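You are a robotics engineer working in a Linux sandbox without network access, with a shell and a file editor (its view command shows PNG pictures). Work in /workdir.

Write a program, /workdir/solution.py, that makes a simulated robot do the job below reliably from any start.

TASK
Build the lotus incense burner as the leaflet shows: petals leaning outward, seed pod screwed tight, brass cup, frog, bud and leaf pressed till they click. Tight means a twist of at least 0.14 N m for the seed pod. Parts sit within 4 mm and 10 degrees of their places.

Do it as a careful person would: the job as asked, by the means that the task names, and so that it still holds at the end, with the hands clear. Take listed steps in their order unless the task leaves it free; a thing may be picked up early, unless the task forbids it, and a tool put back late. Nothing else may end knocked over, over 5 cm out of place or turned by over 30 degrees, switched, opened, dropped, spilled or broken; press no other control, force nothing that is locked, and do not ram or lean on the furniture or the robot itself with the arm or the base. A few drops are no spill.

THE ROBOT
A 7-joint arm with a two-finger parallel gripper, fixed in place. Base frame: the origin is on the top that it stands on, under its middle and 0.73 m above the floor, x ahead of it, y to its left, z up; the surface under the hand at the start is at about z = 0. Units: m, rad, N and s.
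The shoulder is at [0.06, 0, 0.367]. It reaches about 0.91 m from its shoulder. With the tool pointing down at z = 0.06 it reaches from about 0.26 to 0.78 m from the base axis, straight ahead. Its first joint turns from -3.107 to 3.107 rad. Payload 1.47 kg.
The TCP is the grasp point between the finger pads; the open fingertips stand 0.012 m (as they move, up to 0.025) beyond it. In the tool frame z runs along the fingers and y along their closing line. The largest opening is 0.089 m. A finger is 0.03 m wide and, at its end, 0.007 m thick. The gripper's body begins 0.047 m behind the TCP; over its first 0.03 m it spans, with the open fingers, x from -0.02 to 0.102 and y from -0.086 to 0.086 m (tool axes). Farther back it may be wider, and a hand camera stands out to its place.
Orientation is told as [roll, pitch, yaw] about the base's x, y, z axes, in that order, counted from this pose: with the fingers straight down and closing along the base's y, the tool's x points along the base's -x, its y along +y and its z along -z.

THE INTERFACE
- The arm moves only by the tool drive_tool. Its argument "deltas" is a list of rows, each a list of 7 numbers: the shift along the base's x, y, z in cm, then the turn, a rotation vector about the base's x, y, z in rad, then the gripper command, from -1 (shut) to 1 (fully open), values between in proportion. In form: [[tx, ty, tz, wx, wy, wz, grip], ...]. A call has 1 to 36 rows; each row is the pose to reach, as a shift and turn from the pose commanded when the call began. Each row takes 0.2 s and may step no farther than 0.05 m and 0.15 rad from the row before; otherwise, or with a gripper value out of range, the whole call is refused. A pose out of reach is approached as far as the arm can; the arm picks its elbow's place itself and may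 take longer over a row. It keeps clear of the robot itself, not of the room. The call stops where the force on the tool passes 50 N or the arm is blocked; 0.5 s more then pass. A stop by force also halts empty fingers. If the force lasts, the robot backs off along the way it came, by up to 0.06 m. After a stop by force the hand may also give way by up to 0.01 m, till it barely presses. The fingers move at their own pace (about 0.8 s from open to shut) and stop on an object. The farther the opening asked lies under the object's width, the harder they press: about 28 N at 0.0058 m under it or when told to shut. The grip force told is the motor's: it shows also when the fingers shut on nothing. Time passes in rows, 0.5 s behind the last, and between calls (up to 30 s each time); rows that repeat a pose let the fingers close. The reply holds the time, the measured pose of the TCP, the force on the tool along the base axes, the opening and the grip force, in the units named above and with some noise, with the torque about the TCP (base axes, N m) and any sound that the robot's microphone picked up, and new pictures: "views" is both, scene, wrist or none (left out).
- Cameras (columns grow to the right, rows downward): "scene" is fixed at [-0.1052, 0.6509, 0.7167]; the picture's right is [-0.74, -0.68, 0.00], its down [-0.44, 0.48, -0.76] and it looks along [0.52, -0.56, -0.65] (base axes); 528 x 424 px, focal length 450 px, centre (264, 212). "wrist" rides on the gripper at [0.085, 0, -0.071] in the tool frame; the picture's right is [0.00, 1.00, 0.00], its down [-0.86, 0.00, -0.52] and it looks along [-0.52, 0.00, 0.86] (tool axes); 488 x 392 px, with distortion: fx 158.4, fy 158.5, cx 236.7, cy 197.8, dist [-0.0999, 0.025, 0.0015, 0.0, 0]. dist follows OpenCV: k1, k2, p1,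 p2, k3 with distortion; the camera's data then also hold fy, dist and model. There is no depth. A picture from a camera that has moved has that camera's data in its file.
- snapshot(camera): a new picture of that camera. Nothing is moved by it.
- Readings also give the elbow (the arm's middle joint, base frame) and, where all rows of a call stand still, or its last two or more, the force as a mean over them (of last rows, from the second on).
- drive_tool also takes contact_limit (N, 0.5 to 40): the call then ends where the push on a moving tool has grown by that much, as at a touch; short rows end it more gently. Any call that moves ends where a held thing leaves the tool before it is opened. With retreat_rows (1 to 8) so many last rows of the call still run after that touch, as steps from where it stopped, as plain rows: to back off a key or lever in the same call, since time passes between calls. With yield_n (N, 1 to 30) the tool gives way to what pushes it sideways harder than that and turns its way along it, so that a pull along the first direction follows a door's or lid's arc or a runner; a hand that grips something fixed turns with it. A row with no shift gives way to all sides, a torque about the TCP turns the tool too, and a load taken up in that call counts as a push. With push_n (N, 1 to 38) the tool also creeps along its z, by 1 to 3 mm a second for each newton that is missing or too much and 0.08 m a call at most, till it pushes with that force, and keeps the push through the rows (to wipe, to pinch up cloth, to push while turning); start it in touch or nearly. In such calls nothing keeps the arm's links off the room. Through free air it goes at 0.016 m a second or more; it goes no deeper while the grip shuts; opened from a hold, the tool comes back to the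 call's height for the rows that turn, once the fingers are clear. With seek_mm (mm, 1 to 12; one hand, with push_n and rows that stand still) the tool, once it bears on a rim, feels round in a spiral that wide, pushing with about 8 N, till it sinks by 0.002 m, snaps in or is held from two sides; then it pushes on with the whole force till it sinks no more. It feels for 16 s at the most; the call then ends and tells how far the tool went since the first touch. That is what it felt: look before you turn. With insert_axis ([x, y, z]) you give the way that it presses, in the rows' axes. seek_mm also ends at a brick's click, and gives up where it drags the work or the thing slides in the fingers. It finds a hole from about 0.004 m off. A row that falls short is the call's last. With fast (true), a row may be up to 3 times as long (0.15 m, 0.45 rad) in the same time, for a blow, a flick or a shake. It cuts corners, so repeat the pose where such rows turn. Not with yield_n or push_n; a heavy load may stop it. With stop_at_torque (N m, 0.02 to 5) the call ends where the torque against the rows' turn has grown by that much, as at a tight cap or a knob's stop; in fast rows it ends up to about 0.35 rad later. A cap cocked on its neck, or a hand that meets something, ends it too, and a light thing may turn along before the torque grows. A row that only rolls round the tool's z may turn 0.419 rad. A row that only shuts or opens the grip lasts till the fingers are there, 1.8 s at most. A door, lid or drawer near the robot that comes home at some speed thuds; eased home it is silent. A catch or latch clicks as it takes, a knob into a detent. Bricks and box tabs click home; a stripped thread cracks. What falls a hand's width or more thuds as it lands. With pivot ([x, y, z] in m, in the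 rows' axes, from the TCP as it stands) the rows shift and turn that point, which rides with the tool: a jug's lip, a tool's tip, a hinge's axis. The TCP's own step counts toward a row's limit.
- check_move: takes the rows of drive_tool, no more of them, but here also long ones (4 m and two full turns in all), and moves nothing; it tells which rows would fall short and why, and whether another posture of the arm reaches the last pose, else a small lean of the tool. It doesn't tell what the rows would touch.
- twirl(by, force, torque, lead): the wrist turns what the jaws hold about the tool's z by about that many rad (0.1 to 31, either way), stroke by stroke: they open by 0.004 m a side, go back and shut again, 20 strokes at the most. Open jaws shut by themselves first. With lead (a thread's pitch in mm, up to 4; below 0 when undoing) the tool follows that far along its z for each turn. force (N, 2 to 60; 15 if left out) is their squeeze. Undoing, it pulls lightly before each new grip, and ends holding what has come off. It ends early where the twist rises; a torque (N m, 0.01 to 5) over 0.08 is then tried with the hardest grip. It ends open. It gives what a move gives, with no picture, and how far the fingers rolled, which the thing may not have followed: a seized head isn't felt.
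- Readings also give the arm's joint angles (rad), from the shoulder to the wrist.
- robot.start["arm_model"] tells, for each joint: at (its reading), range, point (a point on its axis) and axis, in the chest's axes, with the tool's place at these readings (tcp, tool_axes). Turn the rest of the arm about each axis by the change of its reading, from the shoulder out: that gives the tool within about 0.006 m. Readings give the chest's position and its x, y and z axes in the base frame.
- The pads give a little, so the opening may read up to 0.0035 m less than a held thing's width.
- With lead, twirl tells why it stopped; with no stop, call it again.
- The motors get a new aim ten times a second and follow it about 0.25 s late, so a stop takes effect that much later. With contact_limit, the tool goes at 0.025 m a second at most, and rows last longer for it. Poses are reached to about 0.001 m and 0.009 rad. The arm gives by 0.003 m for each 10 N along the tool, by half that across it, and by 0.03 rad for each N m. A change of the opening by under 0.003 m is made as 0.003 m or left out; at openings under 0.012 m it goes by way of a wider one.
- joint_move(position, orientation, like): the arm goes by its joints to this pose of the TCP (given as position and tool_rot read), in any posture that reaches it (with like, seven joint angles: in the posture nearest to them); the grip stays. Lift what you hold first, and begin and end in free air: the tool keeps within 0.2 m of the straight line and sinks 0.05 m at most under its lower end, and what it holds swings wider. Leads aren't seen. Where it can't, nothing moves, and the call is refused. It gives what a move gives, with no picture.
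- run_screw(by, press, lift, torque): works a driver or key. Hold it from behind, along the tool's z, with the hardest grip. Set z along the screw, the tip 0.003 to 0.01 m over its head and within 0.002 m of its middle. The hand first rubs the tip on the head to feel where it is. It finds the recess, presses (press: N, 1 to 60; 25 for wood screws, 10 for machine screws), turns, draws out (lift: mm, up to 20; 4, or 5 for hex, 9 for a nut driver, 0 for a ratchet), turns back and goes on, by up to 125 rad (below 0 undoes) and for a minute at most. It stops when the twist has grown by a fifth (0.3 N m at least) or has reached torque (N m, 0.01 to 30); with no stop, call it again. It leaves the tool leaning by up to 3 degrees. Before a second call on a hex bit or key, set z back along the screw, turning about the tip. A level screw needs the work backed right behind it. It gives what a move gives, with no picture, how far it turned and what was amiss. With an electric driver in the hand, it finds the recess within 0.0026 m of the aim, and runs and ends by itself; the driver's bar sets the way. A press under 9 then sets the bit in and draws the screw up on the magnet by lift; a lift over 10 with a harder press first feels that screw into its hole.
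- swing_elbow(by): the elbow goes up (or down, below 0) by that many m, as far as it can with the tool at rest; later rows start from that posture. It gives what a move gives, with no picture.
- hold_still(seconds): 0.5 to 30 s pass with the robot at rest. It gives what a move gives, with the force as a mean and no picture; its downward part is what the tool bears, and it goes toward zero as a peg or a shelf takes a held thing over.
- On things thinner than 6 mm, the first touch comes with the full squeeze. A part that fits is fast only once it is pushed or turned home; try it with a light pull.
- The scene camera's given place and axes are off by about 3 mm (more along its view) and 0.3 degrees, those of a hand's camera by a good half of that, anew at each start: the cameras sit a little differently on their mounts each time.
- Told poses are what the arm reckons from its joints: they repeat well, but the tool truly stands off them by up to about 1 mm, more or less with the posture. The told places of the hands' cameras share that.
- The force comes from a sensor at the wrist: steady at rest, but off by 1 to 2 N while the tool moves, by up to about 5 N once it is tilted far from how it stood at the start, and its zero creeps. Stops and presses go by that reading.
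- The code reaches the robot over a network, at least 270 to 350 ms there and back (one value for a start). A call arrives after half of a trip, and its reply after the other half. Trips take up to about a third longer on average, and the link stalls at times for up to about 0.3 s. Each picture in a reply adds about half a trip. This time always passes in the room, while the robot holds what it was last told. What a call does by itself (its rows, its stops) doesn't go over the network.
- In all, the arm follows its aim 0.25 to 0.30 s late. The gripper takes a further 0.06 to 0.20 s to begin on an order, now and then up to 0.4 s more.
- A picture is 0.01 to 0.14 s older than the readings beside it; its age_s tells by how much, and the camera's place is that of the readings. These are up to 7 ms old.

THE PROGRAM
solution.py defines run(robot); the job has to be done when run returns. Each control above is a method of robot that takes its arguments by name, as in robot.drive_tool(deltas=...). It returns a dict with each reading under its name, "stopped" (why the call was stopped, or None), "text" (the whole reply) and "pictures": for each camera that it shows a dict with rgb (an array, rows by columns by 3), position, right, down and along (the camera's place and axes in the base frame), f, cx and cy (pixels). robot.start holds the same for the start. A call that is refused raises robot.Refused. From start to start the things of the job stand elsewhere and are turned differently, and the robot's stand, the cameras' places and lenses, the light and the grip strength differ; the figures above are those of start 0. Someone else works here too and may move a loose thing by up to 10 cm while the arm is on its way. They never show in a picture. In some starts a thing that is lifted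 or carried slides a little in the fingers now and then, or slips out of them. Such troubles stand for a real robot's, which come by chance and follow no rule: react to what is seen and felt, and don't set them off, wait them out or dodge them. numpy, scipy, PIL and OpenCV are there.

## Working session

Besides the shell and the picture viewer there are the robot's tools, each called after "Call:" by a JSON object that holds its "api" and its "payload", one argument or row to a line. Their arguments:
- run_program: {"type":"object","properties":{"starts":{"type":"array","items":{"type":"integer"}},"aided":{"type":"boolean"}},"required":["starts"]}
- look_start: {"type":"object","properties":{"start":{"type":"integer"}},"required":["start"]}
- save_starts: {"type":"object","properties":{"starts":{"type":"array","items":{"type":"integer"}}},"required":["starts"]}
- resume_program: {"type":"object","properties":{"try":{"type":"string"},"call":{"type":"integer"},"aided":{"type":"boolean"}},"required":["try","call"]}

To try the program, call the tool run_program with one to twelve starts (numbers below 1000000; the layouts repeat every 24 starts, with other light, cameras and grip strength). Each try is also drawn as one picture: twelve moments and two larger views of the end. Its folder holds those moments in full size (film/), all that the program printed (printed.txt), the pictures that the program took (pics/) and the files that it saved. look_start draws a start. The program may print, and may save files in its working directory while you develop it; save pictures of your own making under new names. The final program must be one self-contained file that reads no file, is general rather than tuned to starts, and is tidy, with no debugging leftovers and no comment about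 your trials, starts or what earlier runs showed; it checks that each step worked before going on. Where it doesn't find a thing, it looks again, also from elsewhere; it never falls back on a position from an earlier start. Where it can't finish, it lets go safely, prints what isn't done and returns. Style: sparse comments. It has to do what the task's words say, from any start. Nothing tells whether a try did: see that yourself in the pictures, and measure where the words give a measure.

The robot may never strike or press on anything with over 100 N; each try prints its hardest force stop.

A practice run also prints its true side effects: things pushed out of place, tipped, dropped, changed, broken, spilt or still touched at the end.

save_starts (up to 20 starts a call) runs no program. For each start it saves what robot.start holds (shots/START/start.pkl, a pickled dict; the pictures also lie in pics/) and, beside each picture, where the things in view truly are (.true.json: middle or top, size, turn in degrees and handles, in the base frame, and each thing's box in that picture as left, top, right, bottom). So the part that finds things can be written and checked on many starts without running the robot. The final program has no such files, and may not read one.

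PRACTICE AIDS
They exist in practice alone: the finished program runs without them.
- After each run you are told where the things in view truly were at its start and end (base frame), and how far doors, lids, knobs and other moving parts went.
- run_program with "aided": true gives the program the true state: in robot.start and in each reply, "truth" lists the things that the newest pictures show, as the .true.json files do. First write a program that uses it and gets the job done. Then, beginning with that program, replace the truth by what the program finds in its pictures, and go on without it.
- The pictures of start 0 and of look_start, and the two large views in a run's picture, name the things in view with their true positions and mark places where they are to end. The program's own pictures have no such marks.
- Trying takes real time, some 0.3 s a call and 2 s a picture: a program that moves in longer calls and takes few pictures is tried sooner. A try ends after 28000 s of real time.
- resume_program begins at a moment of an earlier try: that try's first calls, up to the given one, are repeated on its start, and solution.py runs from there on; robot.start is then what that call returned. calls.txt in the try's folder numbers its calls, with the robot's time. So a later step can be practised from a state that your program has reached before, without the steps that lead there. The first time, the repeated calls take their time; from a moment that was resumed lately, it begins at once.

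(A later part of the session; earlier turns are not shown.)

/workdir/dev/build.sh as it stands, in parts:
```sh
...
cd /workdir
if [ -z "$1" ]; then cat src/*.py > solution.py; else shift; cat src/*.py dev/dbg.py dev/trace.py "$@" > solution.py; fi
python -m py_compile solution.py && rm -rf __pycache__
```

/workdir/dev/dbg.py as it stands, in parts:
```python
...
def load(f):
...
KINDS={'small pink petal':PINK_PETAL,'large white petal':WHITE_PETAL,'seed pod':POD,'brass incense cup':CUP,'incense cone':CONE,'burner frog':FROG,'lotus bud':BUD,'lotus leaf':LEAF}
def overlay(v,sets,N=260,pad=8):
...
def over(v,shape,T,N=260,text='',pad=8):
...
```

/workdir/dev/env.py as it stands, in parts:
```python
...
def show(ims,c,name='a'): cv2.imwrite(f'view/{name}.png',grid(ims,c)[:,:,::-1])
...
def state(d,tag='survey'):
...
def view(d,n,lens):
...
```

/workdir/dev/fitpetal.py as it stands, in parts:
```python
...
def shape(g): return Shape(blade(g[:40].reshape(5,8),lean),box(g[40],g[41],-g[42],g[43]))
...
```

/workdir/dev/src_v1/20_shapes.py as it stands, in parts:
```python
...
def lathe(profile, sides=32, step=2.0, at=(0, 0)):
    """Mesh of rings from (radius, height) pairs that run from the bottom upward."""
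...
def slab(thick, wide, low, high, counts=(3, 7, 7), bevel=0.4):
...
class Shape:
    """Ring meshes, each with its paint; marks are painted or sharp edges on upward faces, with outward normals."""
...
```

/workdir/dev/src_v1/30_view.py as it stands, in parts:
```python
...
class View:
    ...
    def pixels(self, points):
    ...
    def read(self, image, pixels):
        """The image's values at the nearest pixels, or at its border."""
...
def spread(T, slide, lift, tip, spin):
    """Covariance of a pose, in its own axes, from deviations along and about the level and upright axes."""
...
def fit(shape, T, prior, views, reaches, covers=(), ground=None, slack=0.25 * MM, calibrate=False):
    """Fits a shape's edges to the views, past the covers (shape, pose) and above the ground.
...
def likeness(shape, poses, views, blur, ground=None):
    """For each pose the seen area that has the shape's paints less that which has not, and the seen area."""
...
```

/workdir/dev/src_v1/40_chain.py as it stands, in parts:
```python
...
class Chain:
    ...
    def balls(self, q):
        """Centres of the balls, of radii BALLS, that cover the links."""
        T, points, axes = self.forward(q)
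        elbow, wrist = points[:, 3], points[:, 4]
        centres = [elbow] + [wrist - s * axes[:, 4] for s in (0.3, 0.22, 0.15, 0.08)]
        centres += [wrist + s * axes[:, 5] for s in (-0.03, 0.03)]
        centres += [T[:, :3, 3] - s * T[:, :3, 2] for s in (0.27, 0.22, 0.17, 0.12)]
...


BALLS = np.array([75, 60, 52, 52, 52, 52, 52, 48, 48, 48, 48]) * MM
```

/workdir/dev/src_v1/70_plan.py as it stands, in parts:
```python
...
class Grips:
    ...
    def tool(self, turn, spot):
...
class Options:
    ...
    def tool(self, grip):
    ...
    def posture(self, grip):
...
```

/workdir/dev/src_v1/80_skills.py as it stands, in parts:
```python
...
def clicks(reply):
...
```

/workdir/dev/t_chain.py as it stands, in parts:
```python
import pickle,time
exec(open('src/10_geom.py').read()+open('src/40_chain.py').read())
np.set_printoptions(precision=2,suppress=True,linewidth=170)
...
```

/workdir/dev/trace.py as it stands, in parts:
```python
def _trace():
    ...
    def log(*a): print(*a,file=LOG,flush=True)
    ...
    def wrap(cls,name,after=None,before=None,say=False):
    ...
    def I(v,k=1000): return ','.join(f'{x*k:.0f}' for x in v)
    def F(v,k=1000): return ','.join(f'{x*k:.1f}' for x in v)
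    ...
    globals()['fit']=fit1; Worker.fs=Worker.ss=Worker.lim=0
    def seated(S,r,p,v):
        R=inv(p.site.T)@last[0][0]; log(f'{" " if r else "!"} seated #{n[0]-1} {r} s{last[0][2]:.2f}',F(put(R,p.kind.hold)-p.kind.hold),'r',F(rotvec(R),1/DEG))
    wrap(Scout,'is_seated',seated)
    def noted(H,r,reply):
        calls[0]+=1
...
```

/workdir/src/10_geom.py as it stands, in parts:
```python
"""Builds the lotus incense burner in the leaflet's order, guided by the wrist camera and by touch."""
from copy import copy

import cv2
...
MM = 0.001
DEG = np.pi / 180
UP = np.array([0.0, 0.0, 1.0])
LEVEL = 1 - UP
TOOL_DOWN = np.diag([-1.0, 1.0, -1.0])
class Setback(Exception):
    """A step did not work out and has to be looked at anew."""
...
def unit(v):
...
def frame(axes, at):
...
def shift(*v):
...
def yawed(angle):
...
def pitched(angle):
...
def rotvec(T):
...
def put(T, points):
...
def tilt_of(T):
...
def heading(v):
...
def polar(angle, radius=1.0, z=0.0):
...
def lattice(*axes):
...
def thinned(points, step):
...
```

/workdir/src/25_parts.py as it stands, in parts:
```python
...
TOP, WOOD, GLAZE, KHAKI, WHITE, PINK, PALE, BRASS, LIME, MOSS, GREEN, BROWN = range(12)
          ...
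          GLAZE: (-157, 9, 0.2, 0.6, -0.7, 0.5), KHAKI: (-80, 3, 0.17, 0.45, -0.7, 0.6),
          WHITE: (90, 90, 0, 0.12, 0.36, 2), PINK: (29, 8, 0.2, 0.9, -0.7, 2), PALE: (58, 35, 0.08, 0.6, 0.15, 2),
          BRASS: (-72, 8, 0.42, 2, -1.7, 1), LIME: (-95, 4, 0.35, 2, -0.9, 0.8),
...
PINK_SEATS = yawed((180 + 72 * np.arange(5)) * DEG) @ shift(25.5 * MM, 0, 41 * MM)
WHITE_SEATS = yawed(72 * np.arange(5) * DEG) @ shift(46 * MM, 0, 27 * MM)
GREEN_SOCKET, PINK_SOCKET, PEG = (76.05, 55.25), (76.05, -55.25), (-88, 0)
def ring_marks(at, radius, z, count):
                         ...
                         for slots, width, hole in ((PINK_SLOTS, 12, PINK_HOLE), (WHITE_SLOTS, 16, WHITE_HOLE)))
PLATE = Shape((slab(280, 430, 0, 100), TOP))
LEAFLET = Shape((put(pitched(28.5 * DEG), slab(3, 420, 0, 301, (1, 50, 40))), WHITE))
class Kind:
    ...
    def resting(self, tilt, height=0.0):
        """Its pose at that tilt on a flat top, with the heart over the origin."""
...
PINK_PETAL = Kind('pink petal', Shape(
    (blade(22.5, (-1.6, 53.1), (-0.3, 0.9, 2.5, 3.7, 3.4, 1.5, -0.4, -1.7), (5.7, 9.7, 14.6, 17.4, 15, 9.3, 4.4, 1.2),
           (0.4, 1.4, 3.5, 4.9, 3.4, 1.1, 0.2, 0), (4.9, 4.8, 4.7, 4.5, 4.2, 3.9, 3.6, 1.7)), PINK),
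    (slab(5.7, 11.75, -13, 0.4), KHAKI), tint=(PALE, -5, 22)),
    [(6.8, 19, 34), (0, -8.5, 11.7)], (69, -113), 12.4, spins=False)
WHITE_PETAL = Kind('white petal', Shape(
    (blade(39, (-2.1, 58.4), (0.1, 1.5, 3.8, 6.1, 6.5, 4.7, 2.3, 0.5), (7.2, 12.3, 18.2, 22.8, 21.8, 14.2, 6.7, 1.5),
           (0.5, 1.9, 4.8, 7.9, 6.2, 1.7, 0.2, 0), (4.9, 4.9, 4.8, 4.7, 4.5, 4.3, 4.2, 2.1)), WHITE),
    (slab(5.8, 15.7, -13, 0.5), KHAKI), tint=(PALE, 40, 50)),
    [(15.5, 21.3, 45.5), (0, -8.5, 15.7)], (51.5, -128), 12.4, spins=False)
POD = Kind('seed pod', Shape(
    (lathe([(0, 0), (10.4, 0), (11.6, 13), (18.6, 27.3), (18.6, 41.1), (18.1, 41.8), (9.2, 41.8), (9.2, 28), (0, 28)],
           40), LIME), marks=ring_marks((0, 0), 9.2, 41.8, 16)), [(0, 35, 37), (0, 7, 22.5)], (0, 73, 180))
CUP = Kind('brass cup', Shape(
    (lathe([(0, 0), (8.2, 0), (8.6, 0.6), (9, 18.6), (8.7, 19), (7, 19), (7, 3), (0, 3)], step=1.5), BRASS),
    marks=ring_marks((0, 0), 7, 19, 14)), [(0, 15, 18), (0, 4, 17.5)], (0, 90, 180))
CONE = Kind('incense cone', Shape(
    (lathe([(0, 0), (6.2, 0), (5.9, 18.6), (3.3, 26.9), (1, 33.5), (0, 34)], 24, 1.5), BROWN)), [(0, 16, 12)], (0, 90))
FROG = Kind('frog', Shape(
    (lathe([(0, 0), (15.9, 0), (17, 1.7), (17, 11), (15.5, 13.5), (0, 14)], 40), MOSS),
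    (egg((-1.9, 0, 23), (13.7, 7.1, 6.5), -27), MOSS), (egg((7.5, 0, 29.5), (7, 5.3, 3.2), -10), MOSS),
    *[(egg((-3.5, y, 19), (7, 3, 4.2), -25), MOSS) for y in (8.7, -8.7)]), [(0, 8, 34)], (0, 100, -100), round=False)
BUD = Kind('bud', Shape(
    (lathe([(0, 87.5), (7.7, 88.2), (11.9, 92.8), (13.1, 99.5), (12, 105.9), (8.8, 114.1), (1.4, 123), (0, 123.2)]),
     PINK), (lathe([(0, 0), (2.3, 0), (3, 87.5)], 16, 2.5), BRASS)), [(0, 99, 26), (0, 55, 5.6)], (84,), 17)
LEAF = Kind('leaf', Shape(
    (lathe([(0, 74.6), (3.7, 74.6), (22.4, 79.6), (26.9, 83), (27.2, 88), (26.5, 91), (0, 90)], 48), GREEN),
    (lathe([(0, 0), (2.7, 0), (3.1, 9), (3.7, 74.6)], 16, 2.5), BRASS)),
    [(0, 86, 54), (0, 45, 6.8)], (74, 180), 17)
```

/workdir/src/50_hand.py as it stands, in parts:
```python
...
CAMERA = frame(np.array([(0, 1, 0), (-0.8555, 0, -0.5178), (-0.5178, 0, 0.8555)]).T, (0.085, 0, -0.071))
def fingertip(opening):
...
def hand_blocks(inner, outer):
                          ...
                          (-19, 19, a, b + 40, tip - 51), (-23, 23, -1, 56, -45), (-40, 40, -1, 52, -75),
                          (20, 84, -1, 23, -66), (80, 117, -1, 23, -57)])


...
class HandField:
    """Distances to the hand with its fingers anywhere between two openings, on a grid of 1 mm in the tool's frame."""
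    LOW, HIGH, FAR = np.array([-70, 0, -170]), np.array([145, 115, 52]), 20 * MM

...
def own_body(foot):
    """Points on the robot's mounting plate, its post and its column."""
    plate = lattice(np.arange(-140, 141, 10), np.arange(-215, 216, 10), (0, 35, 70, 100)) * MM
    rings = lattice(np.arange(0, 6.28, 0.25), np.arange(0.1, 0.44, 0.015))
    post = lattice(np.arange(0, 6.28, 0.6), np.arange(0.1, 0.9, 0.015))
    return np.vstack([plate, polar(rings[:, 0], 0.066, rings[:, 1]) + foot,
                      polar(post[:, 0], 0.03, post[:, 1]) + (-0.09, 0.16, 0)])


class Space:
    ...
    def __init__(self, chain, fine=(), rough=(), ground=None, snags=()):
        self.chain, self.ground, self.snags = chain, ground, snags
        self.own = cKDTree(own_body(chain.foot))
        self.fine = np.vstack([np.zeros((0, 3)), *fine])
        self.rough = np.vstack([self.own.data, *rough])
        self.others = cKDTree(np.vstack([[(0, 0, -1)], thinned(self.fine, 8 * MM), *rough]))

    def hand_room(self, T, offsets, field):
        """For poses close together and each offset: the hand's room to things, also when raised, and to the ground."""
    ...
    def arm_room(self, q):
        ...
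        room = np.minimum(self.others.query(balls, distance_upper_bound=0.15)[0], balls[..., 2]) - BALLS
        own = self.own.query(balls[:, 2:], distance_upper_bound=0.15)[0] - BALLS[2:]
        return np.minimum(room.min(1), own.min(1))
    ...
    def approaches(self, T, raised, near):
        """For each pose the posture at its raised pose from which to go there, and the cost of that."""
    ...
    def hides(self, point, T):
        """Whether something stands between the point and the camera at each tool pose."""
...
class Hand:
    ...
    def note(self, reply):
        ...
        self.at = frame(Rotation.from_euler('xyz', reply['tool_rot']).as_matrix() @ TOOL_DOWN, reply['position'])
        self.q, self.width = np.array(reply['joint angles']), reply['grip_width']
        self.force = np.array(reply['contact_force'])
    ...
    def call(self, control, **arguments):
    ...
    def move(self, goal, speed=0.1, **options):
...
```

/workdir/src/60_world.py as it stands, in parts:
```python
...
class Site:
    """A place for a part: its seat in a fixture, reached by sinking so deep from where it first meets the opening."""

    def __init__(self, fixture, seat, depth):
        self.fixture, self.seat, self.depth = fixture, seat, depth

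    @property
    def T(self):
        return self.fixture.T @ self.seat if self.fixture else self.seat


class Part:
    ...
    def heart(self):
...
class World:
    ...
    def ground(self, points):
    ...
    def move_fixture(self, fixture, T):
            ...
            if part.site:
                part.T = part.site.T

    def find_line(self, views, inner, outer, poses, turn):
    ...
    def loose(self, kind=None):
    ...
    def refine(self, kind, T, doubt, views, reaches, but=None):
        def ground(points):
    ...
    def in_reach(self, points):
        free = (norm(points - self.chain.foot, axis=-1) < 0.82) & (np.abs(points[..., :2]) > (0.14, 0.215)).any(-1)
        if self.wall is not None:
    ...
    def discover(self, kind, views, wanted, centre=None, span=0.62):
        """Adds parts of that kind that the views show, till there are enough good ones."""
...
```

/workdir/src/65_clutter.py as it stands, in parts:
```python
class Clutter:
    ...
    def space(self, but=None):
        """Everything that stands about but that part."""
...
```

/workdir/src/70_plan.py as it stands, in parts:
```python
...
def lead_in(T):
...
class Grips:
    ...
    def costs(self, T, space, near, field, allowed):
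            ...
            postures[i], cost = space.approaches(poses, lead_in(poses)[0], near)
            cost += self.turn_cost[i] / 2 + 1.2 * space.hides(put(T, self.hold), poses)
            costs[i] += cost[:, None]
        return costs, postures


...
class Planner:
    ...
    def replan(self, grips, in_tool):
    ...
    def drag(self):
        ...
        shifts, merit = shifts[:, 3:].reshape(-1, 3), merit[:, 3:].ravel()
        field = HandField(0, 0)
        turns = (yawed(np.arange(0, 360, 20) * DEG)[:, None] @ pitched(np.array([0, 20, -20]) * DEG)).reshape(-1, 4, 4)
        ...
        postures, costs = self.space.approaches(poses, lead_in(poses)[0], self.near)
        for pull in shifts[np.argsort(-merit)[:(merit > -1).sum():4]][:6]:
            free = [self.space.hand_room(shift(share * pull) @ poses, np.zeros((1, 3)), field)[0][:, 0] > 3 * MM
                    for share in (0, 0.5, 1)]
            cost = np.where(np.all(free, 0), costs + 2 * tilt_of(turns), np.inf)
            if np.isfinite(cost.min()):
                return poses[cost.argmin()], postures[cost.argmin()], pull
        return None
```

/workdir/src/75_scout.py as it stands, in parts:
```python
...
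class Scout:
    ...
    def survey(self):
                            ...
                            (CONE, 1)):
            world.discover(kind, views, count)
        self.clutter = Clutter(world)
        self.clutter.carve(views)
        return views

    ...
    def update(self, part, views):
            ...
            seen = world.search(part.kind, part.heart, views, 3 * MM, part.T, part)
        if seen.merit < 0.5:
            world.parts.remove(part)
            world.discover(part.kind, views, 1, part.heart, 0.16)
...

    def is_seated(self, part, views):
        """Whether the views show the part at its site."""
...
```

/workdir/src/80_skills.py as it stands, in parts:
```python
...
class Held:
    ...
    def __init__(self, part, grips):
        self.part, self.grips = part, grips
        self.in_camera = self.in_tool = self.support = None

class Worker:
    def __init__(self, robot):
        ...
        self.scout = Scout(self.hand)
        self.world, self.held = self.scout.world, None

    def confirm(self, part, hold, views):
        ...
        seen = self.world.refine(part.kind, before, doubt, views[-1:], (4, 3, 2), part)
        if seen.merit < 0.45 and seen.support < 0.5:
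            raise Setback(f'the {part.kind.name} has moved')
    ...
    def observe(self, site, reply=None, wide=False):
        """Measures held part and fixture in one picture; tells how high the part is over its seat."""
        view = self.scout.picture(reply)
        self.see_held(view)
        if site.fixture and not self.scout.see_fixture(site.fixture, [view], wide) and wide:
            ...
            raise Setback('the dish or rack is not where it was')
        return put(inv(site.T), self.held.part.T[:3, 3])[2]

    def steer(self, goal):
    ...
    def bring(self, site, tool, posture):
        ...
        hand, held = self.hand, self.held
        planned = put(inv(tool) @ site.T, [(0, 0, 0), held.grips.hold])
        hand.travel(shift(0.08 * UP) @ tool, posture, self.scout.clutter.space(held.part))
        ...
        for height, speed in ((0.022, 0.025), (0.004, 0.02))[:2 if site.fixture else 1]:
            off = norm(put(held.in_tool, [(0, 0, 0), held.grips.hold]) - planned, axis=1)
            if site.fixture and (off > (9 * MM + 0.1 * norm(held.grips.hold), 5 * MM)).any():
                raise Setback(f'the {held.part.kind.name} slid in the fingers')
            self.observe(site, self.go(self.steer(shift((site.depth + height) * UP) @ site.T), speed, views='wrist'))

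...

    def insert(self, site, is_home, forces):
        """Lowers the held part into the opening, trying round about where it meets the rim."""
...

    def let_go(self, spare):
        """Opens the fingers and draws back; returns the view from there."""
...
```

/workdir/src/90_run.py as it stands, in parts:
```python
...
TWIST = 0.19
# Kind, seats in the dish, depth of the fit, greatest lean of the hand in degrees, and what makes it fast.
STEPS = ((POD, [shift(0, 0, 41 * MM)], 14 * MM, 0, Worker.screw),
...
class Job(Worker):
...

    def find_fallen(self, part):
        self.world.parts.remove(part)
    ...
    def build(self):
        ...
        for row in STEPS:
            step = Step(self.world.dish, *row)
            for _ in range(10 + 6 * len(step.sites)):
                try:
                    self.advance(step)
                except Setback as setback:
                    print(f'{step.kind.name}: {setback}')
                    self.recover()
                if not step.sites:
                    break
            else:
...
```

View /workdir/view/a.png

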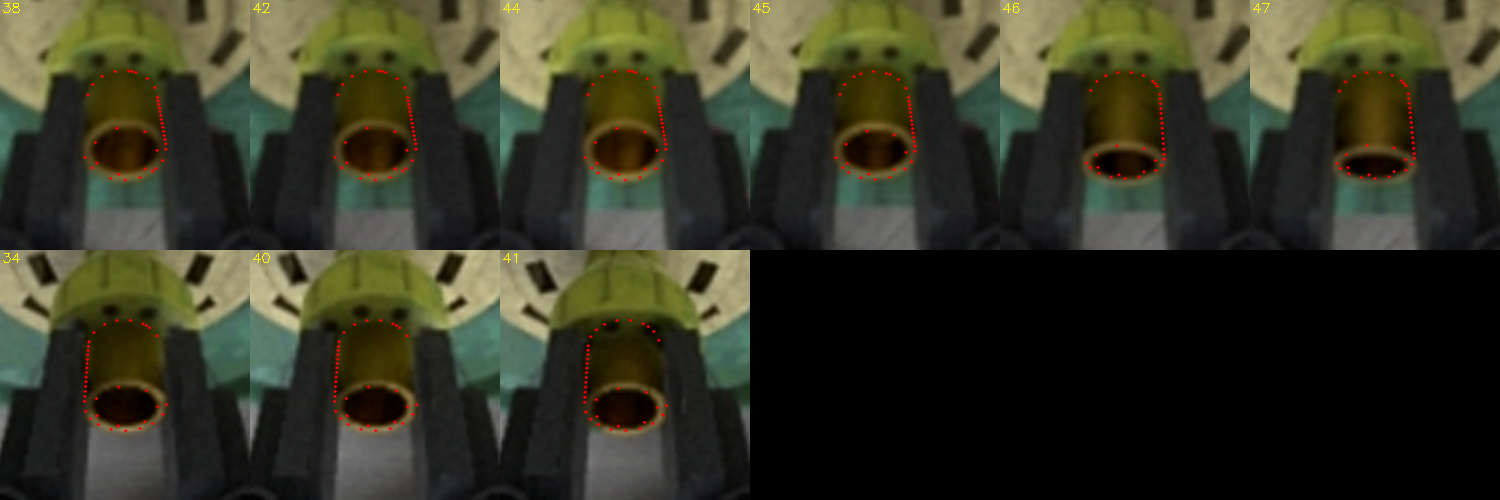

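```bash
cd /workdir && export OMP_NUM_THREADS=1; sed -n '1,16p' runs/018_start33/log.txt | cut -c1-260; grep -h "^end" runs/018*/log.txt; sed -n '38,50p' runs/018_start33/calls.txt | cut -c1-330; cat > /tmp/t.py <<'E'
exec(open('dev/env.py').read())
d='runs/018_start31'; W,K=state(d,'026'); p=[p for p in W.parts if p.kind is CUP][0]; ims=[]
for n in (24,25,26,27,28):
    v=view(d,n,W.lens); s=W.refine(CUP,p.T,spread(p.T,1.5*MM,MM,.04,.06),[v],(4,3,2),p); sc,tot=likeness(CUP.shape,s.T[None],[v],0,W.ground)
    ims.append(over(v,CUP.shape,s.T,240,f'{n} m{s.merit:.2f} s{s.support:.2f} c{sc[0]/tot[0]:.2f}',14))
show(ims,5)
E
python /tmp/t.py
```

```text
survey 57.5 2 se88/0 bu73/3 le79/1 fr80/1 pi83/69 pi89/70 pi86/66 pi82/69 pi86/69 wh94/51 wh90/51 wh83/23 wh90/1 wh90/51 br69/0 br63/90 in89/0
#16 c34 t84 seed pod 318,-168,21 t1 y23 m0.88 v2
  plan -0.3 dish 268,40,41 t0 y-3 lean 1 0 pad 0,-0,13  in 0s
  held #19 w36.8 s0.76 0.7,1.5,13.2 2,-2,-1
! #19 c44 advance the robot refuses (it found no way there; nothing moved)
  replan -1.6 dish 268,40,41 t0 y-3 lean None 4 pad 1,2,13  in 0s
! #20 c47 advance the robot refuses (it found no way there; nothing moved)
  replan -1.5 dish 268,40,41 t0 y-3 lean None 4 pad 1,1,13  in 0s
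! #21 c50 advance the robot refuses (it found no way there; nothing moved)
  replan -1.6 dish 268,40,41 t0 y-3 lean None 4 pad 1,1,13  out 0s
   #23 h80.0 -0.7,0.0 r -0.8,0.6 s71 f89 F 0,-0,-1 
   #24 h36.2 0.0,-0.2 r 0.6,-0.5 s81 f90 F 0,0,-1 
   #25 h18.1 0.1,0.5 r -0.1,-0.3 s74 f89 F 0,0,-1 
   #26 h4.9 0.1,0.0 r 1.5,-0.8 s75 f86 F -3,-0,-0 L3
     fingers rolled: 9.006
     fingers rolled: 9.006
end 2082.5 cpu 198 mem 618
end 1170.0 cpu 93 mem 605
end 1271.5 cpu 264 mem 587
38 93.8 s drive_tool
39 97.3 s drive_tool
40 98.4 s drive_tool
41 100.5 s drive_tool
42 102.6 s drive_tool
43 104.5 s drive_tool
44 106.4 s drive_tool
45 109.4 s drive_tool
46 110.5 s drive_tool
47 112.7 s drive_tool
48 115.8 s drive_tool
49 116.9 s drive_tool
50 118.8 s drive_tool
```

View /workdir/view/a.png

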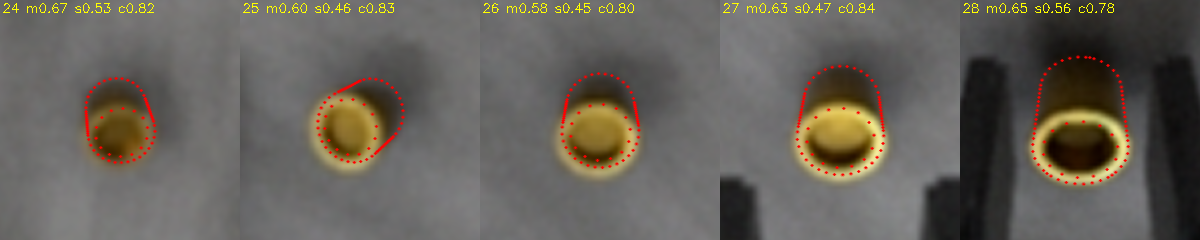

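```bash
cd /workdir && export OMP_NUM_THREADS=1; cat > /tmp/t.py <<'E'
exec(open('dev/env.py').read())
import json
S={}
for f in glob.glob('shots/*/pics/*.true.json'):
    d=json.load(open(f)); d=d if isinstance(d,list) else d.get('things',d)
    for t in d: S.setdefault(t['name'],set()).add(tuple(t['size']))
for k in S:
    if k in KINDS: print(k,S[k])
ims=[]
for d,tag,ns in (('runs/018_start31','026',(24,25,26,27,28,31,32,33)),('runs/018_start30','027',(25,26,27,28,29))):
    W,K=state(d,tag); p=min([p for p in W.parts if p.kind is CUP],key=lambda p:-p.merit)
    V=[view(d,n,W.lens) for n in ns]; print(p.T[:3,3]*1000)
    best=[]
    for H in (18,19,20,21):
      for R in (9,9.5,10):
        for r0 in (8,8.6):
          for ri in (7,7.5):
            sh=Shape((lathe([(0,0),(r0-.4,0),(r0,.6),(R,H-.4),(R-.3,H),(ri,H),(ri,3),(0,3)],step=1.5),BRASS),marks=ring_marks((0,0),ri,H,14))
            T0=shift(p.T[:3,3]*LEVEL); T,_,s=fit(sh,T0,spread(T0,2*MM,.1*MM,.003,.1),V,(3,2,1.5)); best.append((round(s,3),H,R,r0,ri))
    best.sort(reverse=True); print(best[:6])
    T0=shift(T[:3,3]*LEVEL)
    for v in V[-3:]: ims.append(overlay(v,[(v.pixels(put(T0,[(0,0,0),(0,0,.02)]+list(polar(np.arange(12)*np.pi/6,.009,.02))+list(polar(np.arange(12)*np.pi/6,.008,.0)))),(255,0,0))],260,8))
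show(ims,6)
E
python /tmp/t.py
```

```text
small pink petal {(0.024, 0.034, 0.064)}
large white petal {(0.041, 0.046, 0.06)}
incense cone {(0.013, 0.013, 0.034)}
seed pod {(0.037, 0.037, 0.042)}
brass incense cup {(0.018, 0.018, 0.019)}
lotus bud {(0.026, 0.026, 0.123)}
lotus leaf {(0.054, 0.054, 0.091)}
burner frog {(0.034, 0.034, 0.033)}
[438.56 296.04   0.04]
[(np.float64(0.62), 20, 9, 8, 7), (np.float64(0.607), 19, 9.5, 8, 7), (np.float64(0.59), 19, 9, 8, 7), (np.float64(0.588), 20, 9.5, 8, 7), (np.float64(0.581), 21, 9, 8, 7), (np.float64(0.577), 19, 9.5, 8.6, 7)]
[ -92.65 -420.94   -0.17]
[(np.float64(0.69), 19, 9, 8, 7), (np.float64(0.654), 20, 9, 8, 7), (np.float64(0.647), 20, 9, 8, 7.5), (np.float64(0.646), 19, 9, 8.6, 7), (np.float64(0.63), 19, 9, 8.6, 7.5), (np.float64(0.627), 18, 9, 8, 7.5)]
```

View /workdir/view/a.png

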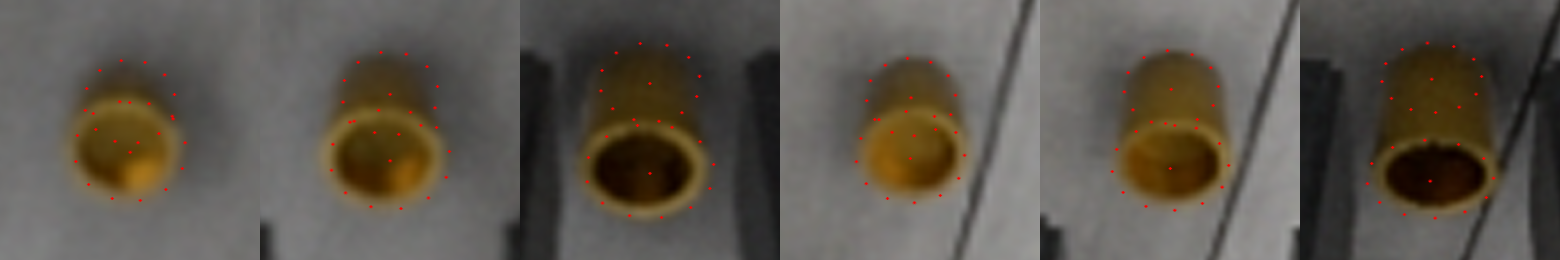

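```bash
cd /workdir && export OMP_NUM_THREADS=1; cat > /tmp/t.py <<'E'
exec(open('dev/env.py').read())
D=[]
for d,tag,ns in (('runs/018_start31','026',(24,25,26,27,28,31,32,33)),('runs/018_start30','027',(25,26,27,28,29))):
    W,K=state(d,tag); p=min([p for p in W.parts if p.kind is CUP],key=lambda p:-p.merit); D.append((p.T,[view(d,n,W.lens) for n in ns]))
best=[]
for r0 in (7,7.5,8):
  for r1,z1 in ((8,16.5),(8.4,16.5),(8.8,17),(8,12),(9,10)):
    for ri in (6.5,7,7.4):
      for R in (9,9.3):
        sh=Shape((lathe([(0,0),(r0-.4,0),(r0,.6),(r1,z1),(R,17.5),(R,18.6),(R-.3,19),(ri,19),(ri,3),(0,3)],step=1.5),BRASS),marks=ring_marks((0,0),ri,19,14)); ss=[]
        for T0,V in D:
            T0=shift(T0[:3,3]*LEVEL); T,_,s=fit(sh,T0,spread(T0,2*MM,.1*MM,.003,.1),V,(3,2,1.5)); ss.append(round(float(s),3))
        best.append((round(sum(ss),3),ss,r0,r1,z1,ri,R))
best.sort(reverse=True)
for b in best[:8]: print(b)
E
python /tmp/t.py
```

```text
(1.357, [0.671, 0.686], 8, 8.8, 17, 7, 9.3)
(1.357, [0.665, 0.692], 8, 8, 12, 7, 9.3)
(1.354, [0.639, 0.715], 8, 8.4, 16.5, 7, 9)
(1.354, [0.637, 0.717], 8, 8, 12, 7, 9)
(1.352, [0.657, 0.695], 8, 8.4, 16.5, 7, 9.3)
(1.349, [0.639, 0.71], 8, 8.8, 17, 7, 9)
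(1.34, [0.666, 0.674], 8, 8, 16.5, 7, 9.3)
(1.324, [0.67, 0.654], 7.5, 8.8, 17, 7, 9.3)
```

```bash
cd /workdir && export OMP_NUM_THREADS=1; cat > /tmp/t.py <<'E'
exec(open('dev/env.py').read())
d='runs/018_start33'; s=pickle.load(open(d+'/end.state','rb')); W,K=state(d,'016'); sp=K.space()
v=view(d,23,W.lens); print('ok',v.r['joint angles'],v.tool[:3,3],heading(v.tool[:3,0])/DEG)
for n in (19,20,21,22): v=view(d,n,W.lens); print(n,v.r['joint angles'],v.tool[:3,3])
for T in s['snags'][:3]:
    q,c=sp.approaches(T[None],lead_in(T)[0][None],np.array(view(d,19,W.lens).r['joint angles']))
    cam=put(T,[(.1,0,-.07)])[0]; print(T[:3,3],heading(T[:3,0])/DEG,'cam r',norm(cam[:2]-(.06,0)),q,c,sp.arm_room(q))
print(W.chain.low,W.chain.high)
E
python /tmp/t.py
```

```text
ok [0.867, -0.803, -0.82, 3.042, -0.798, 0.93, 1.902] [0.27 0.04 0.17] -63.28849713185132
19 [-0.648, -0.077, 0.072, 2.815, 0.0, 0.421, 1.817] [ 0.32 -0.17  0.13]
20 [-0.637, -0.295, 0.063, 2.78, 0.021, 0.672, 1.799] [ 0.32 -0.17  0.19]
21 [-0.604, -0.445, 0.028, 2.697, 0.009, 0.906, 1.81] [ 0.32 -0.17  0.25]
22 [-0.604, -0.445, 0.028, 2.697, 0.009, 0.906, 1.81] [ 0.32 -0.17  0.25]
[0.27 0.04 0.09] -103.41243186507822 cam r 0.1932128972157531 [[-0.64 -1.15  1.1   3.03  1.05  1.2   1.27]] [3.1] [0.02]
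[0.27 0.04 0.09] -143.29662536334118 cam r 0.1360839483865227 [[-0.48 -0.78  0.83  3.01  0.72  0.94  2.16]] [2.57] [0.03]
[0.27 0.04 0.09] 176.69291696771316 cam r 0.11950406710664917 [[-0.55 -0.85  0.87  3.02  0.82  0.99  2.75]] [2.78] [0.02]
[-3.05 -2.02 -3.05 -0.05 -3.05 -1.66 -3.05] [3.05 2.06 3.05 3.16 3.05 3.11 3.05]
```

```bash
cd /workdir && cp -r src dev/src_v2 && python - <<'E'
import re
def sub(f,a,b,n=1):
    s=open(f).read(); assert s.count(a)>=1,(f,a); assert n==0 or s.count(a)==n,(f,a,s.count(a)); open(f,'w').write(s.replace(a,b))
P='src/25_parts.py'
sub(P,"PINK: (29, 8, 0.2, 0.9, -0.7, 2), PALE: (58, 35, 0.08, 0.6, 0.15, 2),","PINK: (23, 14, 0.2, 0.9, -0.8, 2), PALE: (40, 55, 0.08, 0.7, -0.5, 2),")
sub(P,"PLATE = Shape((slab(280, 430, 0, 100), TOP))","PLATE = Shape((slab(280, 350, 0, 100) + (0, 0.04, 0), TOP))")
sub(P,"""    (lathe([(0, 0), (8.2, 0), (8.6, 0.6), (9, 18.6), (8.7, 19), (7, 19), (7, 3), (0, 3)], step=1.5), BRASS),
""","""    (lathe([(0, 0), (7.6, 0), (8, 0.6), (8.4, 16.5), (9.1, 17.5), (9.1, 18.6), (8.8, 19), (7, 19), (7, 3), (0, 3)],
           step=1.5), BRASS),
""")
C='src/40_chain.py'
sub(C,"""        elbow, wrist = points[:, 3], points[:, 4]
        centres = [elbow] + [wrist - s * axes[:, 4] for s in (0.3, 0.22, 0.15, 0.08)]
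""","""        shoulder, elbow, wrist = points[:, 1], points[:, 3], points[:, 4]
        centres = [shoulder + s * (elbow - shoulder) for s in (0.5, 0.75, 1)]
        centres += [wrist - s * axes[:, 4] for s in (0.3, 0.22, 0.15, 0.08)]
""")
sub(C,"BALLS = np.array([75, 60,","BALLS = np.array([65, 70, 80, 60,")
H='src/50_hand.py'
sub(H,"(20, 84, -1, 23, -66), (80, 117, -1, 23, -57)])","(20, 84, -1, 23, -66), (80, 117, -1, 23, -57), (-58, 0, -1, 25, -88)])")
sub(H,"np.array([-70, 0, -170])","np.array([-80, 0, -170])")
sub(H,'''    """Points on the robot's mounting plate, its post and its column."""
    plate = lattice(np.arange(-140, 141, 10), np.arange(-215, 216, 10), (0, 35, 70, 100)) * MM
    rings = lattice(np.arange(0, 6.28, 0.25), np.arange(0.1, 0.44, 0.015))
    post = lattice(np.arange(0, 6.28, 0.6), np.arange(0.1, 0.9, 0.015))
    return np.vstack([plate, polar(rings[:, 0], 0.066, rings[:, 1]) + foot,
                      polar(post[:, 0], 0.03, post[:, 1]) + (-0.09, 0.16, 0)])
''','''    """Points on the robot's mounting plate and column, and on the post beside them."""
    plate = lattice(np.arange(-140, 141, 10), np.arange(-135, 216, 10), (0, 35, 70, 85, 100)) * MM
    angle, height = lattice(np.arange(0, 6.28, 0.25), np.arange(0.1, 0.9, 0.015)).T
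    column = polar(angle, 0.066, height)[height < 0.44] + foot
    return np.vstack([plate, column]), polar(angle, 0.04, height) + (-0.09, 0.16, 0)
''')
sub(H,'''        self.own = cKDTree(own_body(chain.foot))
        self.fine = np.vstack([np.zeros((0, 3)), *fine])
        self.rough = np.vstack([self.own.data, *rough])
        self.others = cKDTree(np.vstack([[(0, 0, -1)], thinned(self.fine, 8 * MM), *rough]))
''','''        body, post = own_body(chain.foot)
        self.fine, self.rough = np.vstack([np.zeros((0, 3)), *fine]), np.vstack([body, post, *rough])
        self.own, self.others = cKDTree(body), cKDTree(np.vstack([thinned(self.fine, 8 * MM), post, *rough]))
''')
sub(H,"own = self.own.query(balls[:, 2:], distance_upper_bound=0.15)[0] - BALLS[2:]","own = self.own.query(balls[:, 4:], distance_upper_bound=0.15)[0] - BALLS[4:]")
W='src/60_world.py'
sub(W,'''    """A place for a part: its seat in a fixture, reached by sinking so deep from where it first meets the opening."""

    def __init__(self, fixture, seat, depth):
        self.fixture, self.seat, self.depth = fixture, seat, depth

    @property
    def T(self):
        return self.fixture.T @ self.seat if self.fixture else self.seat
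''','''    """A part's seat in a fixture. The hand sinks it by depth from the opening to T; from there it falls home."""

    def __init__(self, fixture, seat, depth, fall=0.0):
        self.fixture, self.seat, self.depth, self.fall = fixture, seat, depth, fall

    @property
    def home(self):
        return self.fixture.T @ self.seat if self.fixture else self.seat

    @property
    def T(self):
        return shift(self.fall * UP) @ self.home
''')
sub(W,"                part.T = part.site.T\n","                part.T = part.site.home\n")
sub(W,"free = (norm(points - self.chain.foot, axis=-1) < 0.82) & (np.abs(points[..., :2]) > (0.14, 0.215)).any(-1)",
 "free = norm(points - self.chain.foot, axis=-1) < 0.82\n        free &= (np.abs(points[..., :2] - (0, 0.04)) > (0.14, 0.175)).any(-1)")
S='src/75_scout.py'
sub(S,"            world.discover(kind, views, count)\n","            world.discover(kind, views, count)\n            for view in views:\n                view.cache.clear()\n")
sub(S,"        if seen.merit < 0.5:\n","        if seen.merit < 0.5 and seen.support < 0.62:\n")
s=open(S).read(); s=s[:s.index("    def is_seated")]+'''    def measure(self, part, site, views):
        """Where the views show a part that was left at a site, or None."""
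        self.see_fixture(site.fixture, views, True)
        T = site.home
        seen = self.world.refine(part.kind, T, spread(T, 1.5 * MM, 2 * MM, 0.07, 0.07), views, (4, 3, 2, 1.5), part)
        return seen.T if seen.support > 0.45 else None


'''; open(S,'w').write(s)
L='src/70_plan.py'
sub(L,'''            cost += self.turn_cost[i] / 2 + 1.2 * space.hides(put(T, self.hold), poses)
''','''            cost += self.turn_cost[i] / 2 + 1.2 * space.hides(put(T, self.hold), poses)
            if field is self.leaving:
                cost += 50 * np.maximum(0.57 - unit(put(poses, [CAMERA[:3, 3]])[:, 0] - T[:3, 3])[:, 2], 0) ** 2
''')
s=open(L).read(); s=s[:s.index("        field = HandField(0, 0)")]+'''        for pull in shifts[np.argsort(-merit)[:(merit > -1).sum():4]][:6]:
            reach = self.reach_down(touch, 0, 30, pull)
            if reach:
                return *reach, pull
        return None

    def reach_down(self, point, opening, lean, onward):
        """The handiest tool pose with the fingertips at the point and room to go onward, and its posture."""
        turns = yawed(np.arange(0, 360, 15) * DEG)[:, None] @ pitched(np.arange(-lean, lean + 1, 10) * DEG)
        turns, field = turns.reshape(-1, 4, 4), HandField(opening, opening)
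        poses = shift(point) @ turns @ frame(TOOL_DOWN, (0, 0, 0)) @ shift(0, 0, -fingertip(opening))
        postures, costs = self.space.approaches(poses, lead_in(poses)[0], self.near)
        room = np.min([self.space.hand_room(shift(share * onward) @ poses, np.zeros((1, 3)), field)[0][:, 0]
                       for share in (0, 0.5, 1)], 0)
        costs = np.where(room > 2 * MM, costs + 8 * tilt_of(turns) + 200 * np.maximum(0.01 - room, 0), np.inf)
        return (poses[costs.argmin()], postures[costs.argmin()]) if np.isfinite(costs.min()) else None


'''; open(L,'w').write(s)

K='src/80_skills.py'
sub(K,"self.in_camera = self.in_tool = self.support = None","self.in_camera = self.in_tool = self.support = self.planned = None")
sub(K,"if seen.merit < 0.45 and seen.support < 0.5:","if seen.merit < 0.35 and seen.support < 0.45:")
sub(K,'''        return put(inv(site.T), self.held.part.T[:3, 3])[2]
''','''        off = norm(put(held.in_tool, [(0, 0, 0), held.grips.hold]) - held.planned, axis=1)
        if site.fixture and (off > (9 * MM + 0.1 * norm(held.grips.hold), 5 * MM)).any():
            raise Setback(f'the {held.part.kind.name} slid in the fingers')
        return put(inv(site.T), held.part.T[:3, 3])[2]
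''')
sub(K,"        view = self.scout.picture(reply)\n","        held, view = self.held, self.scout.picture(reply)\n")
sub(K,"        planned = put(inv(tool)","        held.planned = put(inv(tool)")
sub(K,'''            off = norm(put(held.in_tool, [(0, 0, 0), held.grips.hold]) - planned, axis=1)
            if site.fixture and (off > (9 * MM + 0.1 * norm(held.grips.hold), 5 * MM)).any():
                raise Setback(f'the {held.part.kind.name} slid in the fingers')
''','')
s=open(K).read(); a,b=s.index("    def insert("),s.index("    def let_go(")
s=s[:a]+'''    def insert(self, site, is_in):
        """Lowers the held part into the opening, trying round about where it meets the rim."""
        hand, axis = self.hand, site.T[:3, 2]
        across = unit(hand.at[:3, 1] * LEVEL)
        for attempt in range(16):
            x, y, _ = polar(2.4 * attempt, np.sqrt(max(attempt - 2, 0)) * MM)
            aside = 0.7 * x * np.cross(UP, across) + 0.4 * y * across
            hand.move(self.steer(shift(aside + (site.depth + 2.5 * MM) * axis) @ site.T), 0.02)
            height = self.push(site, site.depth + 3 * MM, 3)
            for force, entered in ((5, 0.7 * MM), (9, 3 * MM)):
                while height < site.depth - entered:
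                    before, height = height, self.push(site, max(height, 0) + 1 * MM, force)
                    if height > before - 0.7 * MM:
                        break
                if is_in(inv(site.T) @ self.held.part.T):
                    return
            lift = shift(max(site.depth + 3 * MM - height, 2 * MM) * axis)
            self.observe(site, hand.move(lift @ hand.aim, 0.02, contact_limit=12, views='wrist'))
        raise Setback(f'the {self.held.part.kind.name} does not go in')

    def reach_down(self, planner, views, point, opening, lean):
        """Takes the fingertips to just before a point of the planner's part; returns the tool pose there."""
        reach = planner.reach_down(put(planner.part.T, point), opening, lean, -8 * MM * UP)
        if reach is None:
            raise Setback(f'no way down to the {planner.kind.name}')
        self.tool = reach[0]
        return self.approach(planner.part, point, views, *reach, opening)

    def screw(self, planner, views):
        """Turns the pod tight on its stud."""
        hand = self.hand
        T = self.reach_down(planner, views, 24 * MM * UP, planner.grips.wide, 0)
        self.go(shift((self.world.dish.T - T)[:3, 3] * LEVEL) @ T, 0.02, 3)
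        try:
            for _ in range(5):
                reply = hand.call(self.robot.twirl, by=9, force=20, torque=TWIST, lead=2)
                hand.aim, hand.opening = hand.at, hand.width
                if 'torque asked for' in reply['text']:
                    return
            raise Setback('the seed pod does not come tight')
        finally:
            self.let_go(6 * MM)

    def press(self, planner, views):
        """Presses a part with the shut fingertips till it clicks."""
        hand, part = self.hand, planner.part
        points = part.kind.shape.points
        top = points[norm(points * LEVEL, axis=1) < 0.01, 2].max() * UP
        T = self.reach_down(planner, views, top, 0, 30 * (part.kind is not CUP))
        self.go(shift((5 * MM + 0.015 * np.sin(np.pi - tilt_of(T))) * UP) @ T, 0.02, 3)
        hand.move(shift(-0.01 * UP) @ T, 0.005, contact_limit=3)
        leaning = part.T[:3, :3] @ top * LEVEL
        if norm(leaning) > 3 * MM:
            hand.move(shift(-leaning - 1 * MM * UP) @ hand.aim, 0.008, contact_limit=10)
        for force in (14, 26, 40):
            if hand.clicks == planner.step.clicks:
                hand.move(shift(-(8 + 0.4 * force) * MM * UP) @ hand.aim, 0.005, contact_limit=force)
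        hand.move(shift(0.015 * UP) @ hand.aim, 0.02)
        hand.move(lead_in(hand.aim)[0], 0.05)
        if hand.clicks == planner.step.clicks:
            raise Setback(f'the {part.kind.name} does not click')

'''+s[b:]
s=s.replace("self.world, self.held = self.scout.world, None","self.world, self.held, self.tool = self.scout.world, None, None")
open(K,'w').write(s)

R='src/90_run.py'
s=open(R).read(); a,b=s.index("# Kind, seats"),s.index("    def find_fallen")
s=s[:a]+'''# Kind, seats in the dish, depth of the fit, fall from the fingers, greatest lean of the hand, what makes it fast.
STEPS = ((POD, [shift(0, 0, 41 * MM)], 14, 0, 10, Worker.screw),
         (CUP, [shift(0, 0, 76 * MM)], 6, 0, 25, Worker.press),
         (PINK_PETAL, PINK_SEATS, 13, 0, 70, None),
         (WHITE_PETAL, WHITE_SEATS, 13, 0, 70, None),
         (FROG, [shift(np.multiply((*PEG, 10.5), MM)) @ yawed(np.pi)], 9.5, 0, 33, Worker.press),
         (BUD, [shift(np.multiply((*PINK_SOCKET, 12), MM))], 13, 0, 33, Worker.press),
         (LEAF, [shift(np.multiply((*GREEN_SOCKET, 12), MM))], 13, 0, 33, Worker.press),
         (CONE, [shift(0, 0, 79 * MM)], 9.5, 6.5, 33, None))


def is_sunk(T):
    return T[2, 3] < 3 * MM


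class Step:
    """One step of the leaflet; sites are the seats that are still empty, clicks those heard before it."""

    def __init__(self, dish, clicks, kind, seats, depth, fall, lean, fasten):
        self.kind, self.clicks, self.lean, self.fasten = kind, clicks, lean * DEG, fasten
        self.sites = [Site(dish, seat, depth * MM, fall * MM) for seat in seats]
        self.grips = [Grips(kind, *hold) for hold in kind.holds]
        self.loose = {POD: 7, CUP: 7, FROG: 7.5, BUD: 10, LEAF: 10}.get(kind, 3) * MM

    def is_in(self, T):
        """Whether a held part, at that pose against its site, may be let go."""
        return T[2, 3] < self.loose and (self.kind is not CUP or norm(T[:2, 3]) < 0.7 * MM)

    def site_at(self, T):
        """The empty site at which a part in that pose sits, or is ready to be made fast."""
        for site in self.sites if T is not None else []:
            off = inv(site.home) @ T
            if (norm(off[:2, 3]) < 2.5 * MM and -3 * MM < off[2, 3] < self.loose + bool(self.fasten) * MM
                    and tilt_of(off) < (18 if self.fasten else 8) * DEG
                    and (self.kind.round or abs(heading(off[:3, 0])) < 7 * DEG)):
                return site
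        return None


class Job(Worker):
    def choose(self, step):
        """The handiest part for the step."""
        world = self.world
        if len(world.loose(step.kind)) < len(step.sites):
            try:
                self.scout.search_for(step.kind)
            except Setback:
                if not world.loose(step.kind):
                    raise
        return min(world.loose(step.kind),
                   key=lambda p: (not step.site_at(p.T), p.troubles, p.merit < 0.6, tilt_of(p.T) > 0.2, -p.merit))

    def take(self, step):
        """Picks up a part and returns the plan for it, unless it has to be freed first or is at its site already."""
        part = self.choose(step)
        part.troubles += 1
        views = self.scout.inspect(part)
        planner, site = Planner(self.scout.clutter, step, part, self.hand.q), step.site_at(part.T)
        if site and (part.troubles % 4 or step.kind is POD):
            if step.fasten and self.hand.clicks == step.clicks:
                step.fasten(self, planner, views)
            return self.tick(step, part, site)
        plan = planner.plan()
        if plan is None or plan.cost > 9:
            if any(other.troubles < part.troubles for other in self.world.loose(step.kind)):
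                return None
            drag = (plan is None or plan.cost > 20) and tilt_of(part.T) > 0.2 and planner.drag()
            if drag:
                self.tool = drag[0]
                return self.drag(part, views, *drag)
        if plan is None:
            raise Setback(f'no grip on the {part.kind.name}')
        self.tool = plan.take[0]
        self.pick(part, plan, views)
        return plan

    def tick(self, step, part, site):
        part.site, part.T = site, site.home
        step.sites.remove(site)

    def advance(self, step):
        """Takes one part one move on toward the dish."""
        world, scout, self.tool = self.world, self.scout, None
        if self.held:
            self.see_held(scout.picture())
            plan = Planner(scout.clutter, step, self.held.part, self.hand.q).replan(self.held.grips, self.held.in_tool)
            if plan is None:
                return self.put_aside(step)
        else:
            plan = self.take(step)
            if plan is None:
                return
        part, site, self.tool = self.held.part, plan.site, plan.leave[0]
        self.bring(site, *plan.leave)
        if site.fixture is None:
            self.lay_down(self.steer(site.T))
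            return self.find_fallen(part)
        final = site.fixture is world.dish
        self.insert(site, step.is_in if final else is_sunk)
        part.T, part.troubles = part.T if final and step.fasten else site.home, 0 if final else part.troubles - 1
        view = self.let_go((4.5 if final else 8) * MM)
        if not final:
            part.site = site
        elif not step.fasten and step.site_at(scout.measure(part, site, [view])) is site:
            self.tick(step, part, site)

'''+s[b:]
s=s.replace("Step(self.world.dish, *row)","Step(self.world.dish, self.hand.clicks, *row)")
s=s.replace('''                except Setback as setback:
                    print(f'{step.kind.name}: {setback}')
                    self.recover()
''','''                except Setback as setback:
                    print(f'{step.kind.name}: {setback}')
                    with suppress(Setback):
                        self.recover()
''').replace("10 + 6 * len(step.sites)","14 + 8 * len(step.sites)")
open(R,'w').write(s)
sub('src/10_geom.py',"from copy import copy\n","from contextlib import suppress\nfrom copy import copy\n")
T='dev/trace.py'
s=open(T).read(); a,b=s.index("    def seated("),s.index("    def noted(")
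s=s[:a]+'''    def seated(S,r,p,site,v):
        R=inv(site.home)@last[0][0]; log(f'  seated #{n[0]-1} s{last[0][2]:.2f}',F(R[:3,3]),'r',F(rotvec(R),1/DEG))
    wrap(Scout,'measure',seated)
    def ticked(J,r,st,p,site): log(f'TICK {p.kind.name} #{n[0]-1} c{calls[0]} t{J.hand.reply["t"]:.0f}')
    wrap(Job,'tick',ticked)
    def reached(K,T,P,v,*a):
        R=inv(P.step.sites[0].home)@P.part.T; log(f'  down #{n[0]-1} lean {180-tilt_of(T)/DEG:.0f} part',F(R[:3,3]),'r',F(rotvec(R),1/DEG))
    wrap(Worker,'reach_down',reached)
    def driven(H,r,path,**k):
        if H.opening==0 and H.width<.002 and k.get('contact_limit') and r['stopped']: log('    press',k['contact_limit'],F(H.at[:3,3]-fingertip(0)*UP),'F',I(H.force,1))
    wrap(Hand,'drive',driven)
'''+s[b:]
open(T,'w').write(s)
E
cat > dev/t_lay.py <<'E'
exec(open('dev/env.py').read())
# offline: plan the whole job on each layout from the survey state of a run
def play(d):
    W,K=state(d); out=[]; q=W.q
    for row in STEPS:
        st=Step(W.dish,0,*row); o=''
        for _ in range(4*len(st.sites)+2):
            if not st.sites or not W.loose(st.kind): break
            p=min(W.loose(st.kind),key=lambda p:(p.troubles,tilt_of(p.T)>.2)); p.troubles+=1; P=Planner(K,st,p,q); pl=P.plan()
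            if pl is None or pl.cost>9:
                if any(x.troubles<p.troubles for x in W.loose(st.kind)): o+=' skip'; continue
                dr=(pl is None or pl.cost>20) and tilt_of(p.T)>.2 and P.drag()
                if dr: p.T=shift(dr[2])@p.T; o+=' DRAG'; continue
            if pl is None: o+=f' NONE{(p.heart*1000).astype(int)}t{tilt_of(p.T)/DEG:.0f}'; continue
            s=pl.site; q=pl.leave[1]; p.T=s.home; p.troubles-=1; c=pl.leave and 180-tilt_of(pl.leave[0])/DEG
            if s.fixture is W.dish:
                o+=f' D{pl.cost:.0f}/{c:.0f}'
                if st.fasten:
                    top=st.kind.shape.points; top=top[norm(top*LEVEL,axis=1)<.01,2].max()*UP+5*MM*UP
                    r=Planner(K,st,p,q).reach_down(put(p.T,24*MM*UP if st.kind is POD else top),P.grips.wide if st.kind is POD else 0,30*(st.kind not in(POD,CUP)),-8*MM*UP)
                    o+=f'p{180-tilt_of(r[0])/DEG:.0f}' if r else 'NOPRESS'
                p.site=s; st.sites.remove(s)
            elif s.fixture: o+=f' r{pl.cost:.0f}'
            else:
                o+=f' s{pl.cost:.0f}'
                if not st.kind.spins and tilt_of(p.T)<2 : p.T=shift(p.heart*LEVEL)@yawed(heading(p.T[:3,1])-np.pi/2)@st.kind.resting(st.kind.lies[0],W.ground(p.heart[None])[0])
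        out.append(st.kind.name.split()[-1 if 'petal' not in st.kind.name else 0]+o+(' UNDONE' if st.sites else ''))
    print(d[5:],'|'.join(out),flush=True)
for d in sys.argv[1:]: play(d)
E
export OMP_NUM_THREADS=1 OPENBLAS_NUM_THREADS=1; ls -d runs/*/survey.state; (time python dev/t_lay.py runs/018_start30 runs/018_start31 runs/018_start33) 2>&1 | tail -12
```

```text
runs/017_start30/survey.state
runs/017_start31/survey.state
runs/018_start30/survey.state
runs/018_start31/survey.state
runs/018_start33/survey.state
Still running in the background as job /tmp/bash_jobs.1000/2eb3bd819d2d (pid 5198).
```

```bash
cd /workdir; ps aux | grep t_lay | head -3 | cut -c1-150; cat /tmp/bash_jobs.1000/2eb3bd819d2d/stdout | tail -5; free -m | head -2; which py-spy
```

```text
agent     5224  0.0  0.0   4320  2644 ?        S    01:41   0:00 grep t_lay
runs/017_start30/survey.state
runs/017_start31/survey.state
runs/018_start30/survey.state
runs/018_start31/survey.state
runs/018_start33/survey.state
               total        used        free      shared  buff/cache   available
Mem:            3984         517        3418          13         277        3467which: no py-spy in (/usr/local/sbin:/usr/local/bin:/usr/sbin:/usr/bin:/sbin:/bin)
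```

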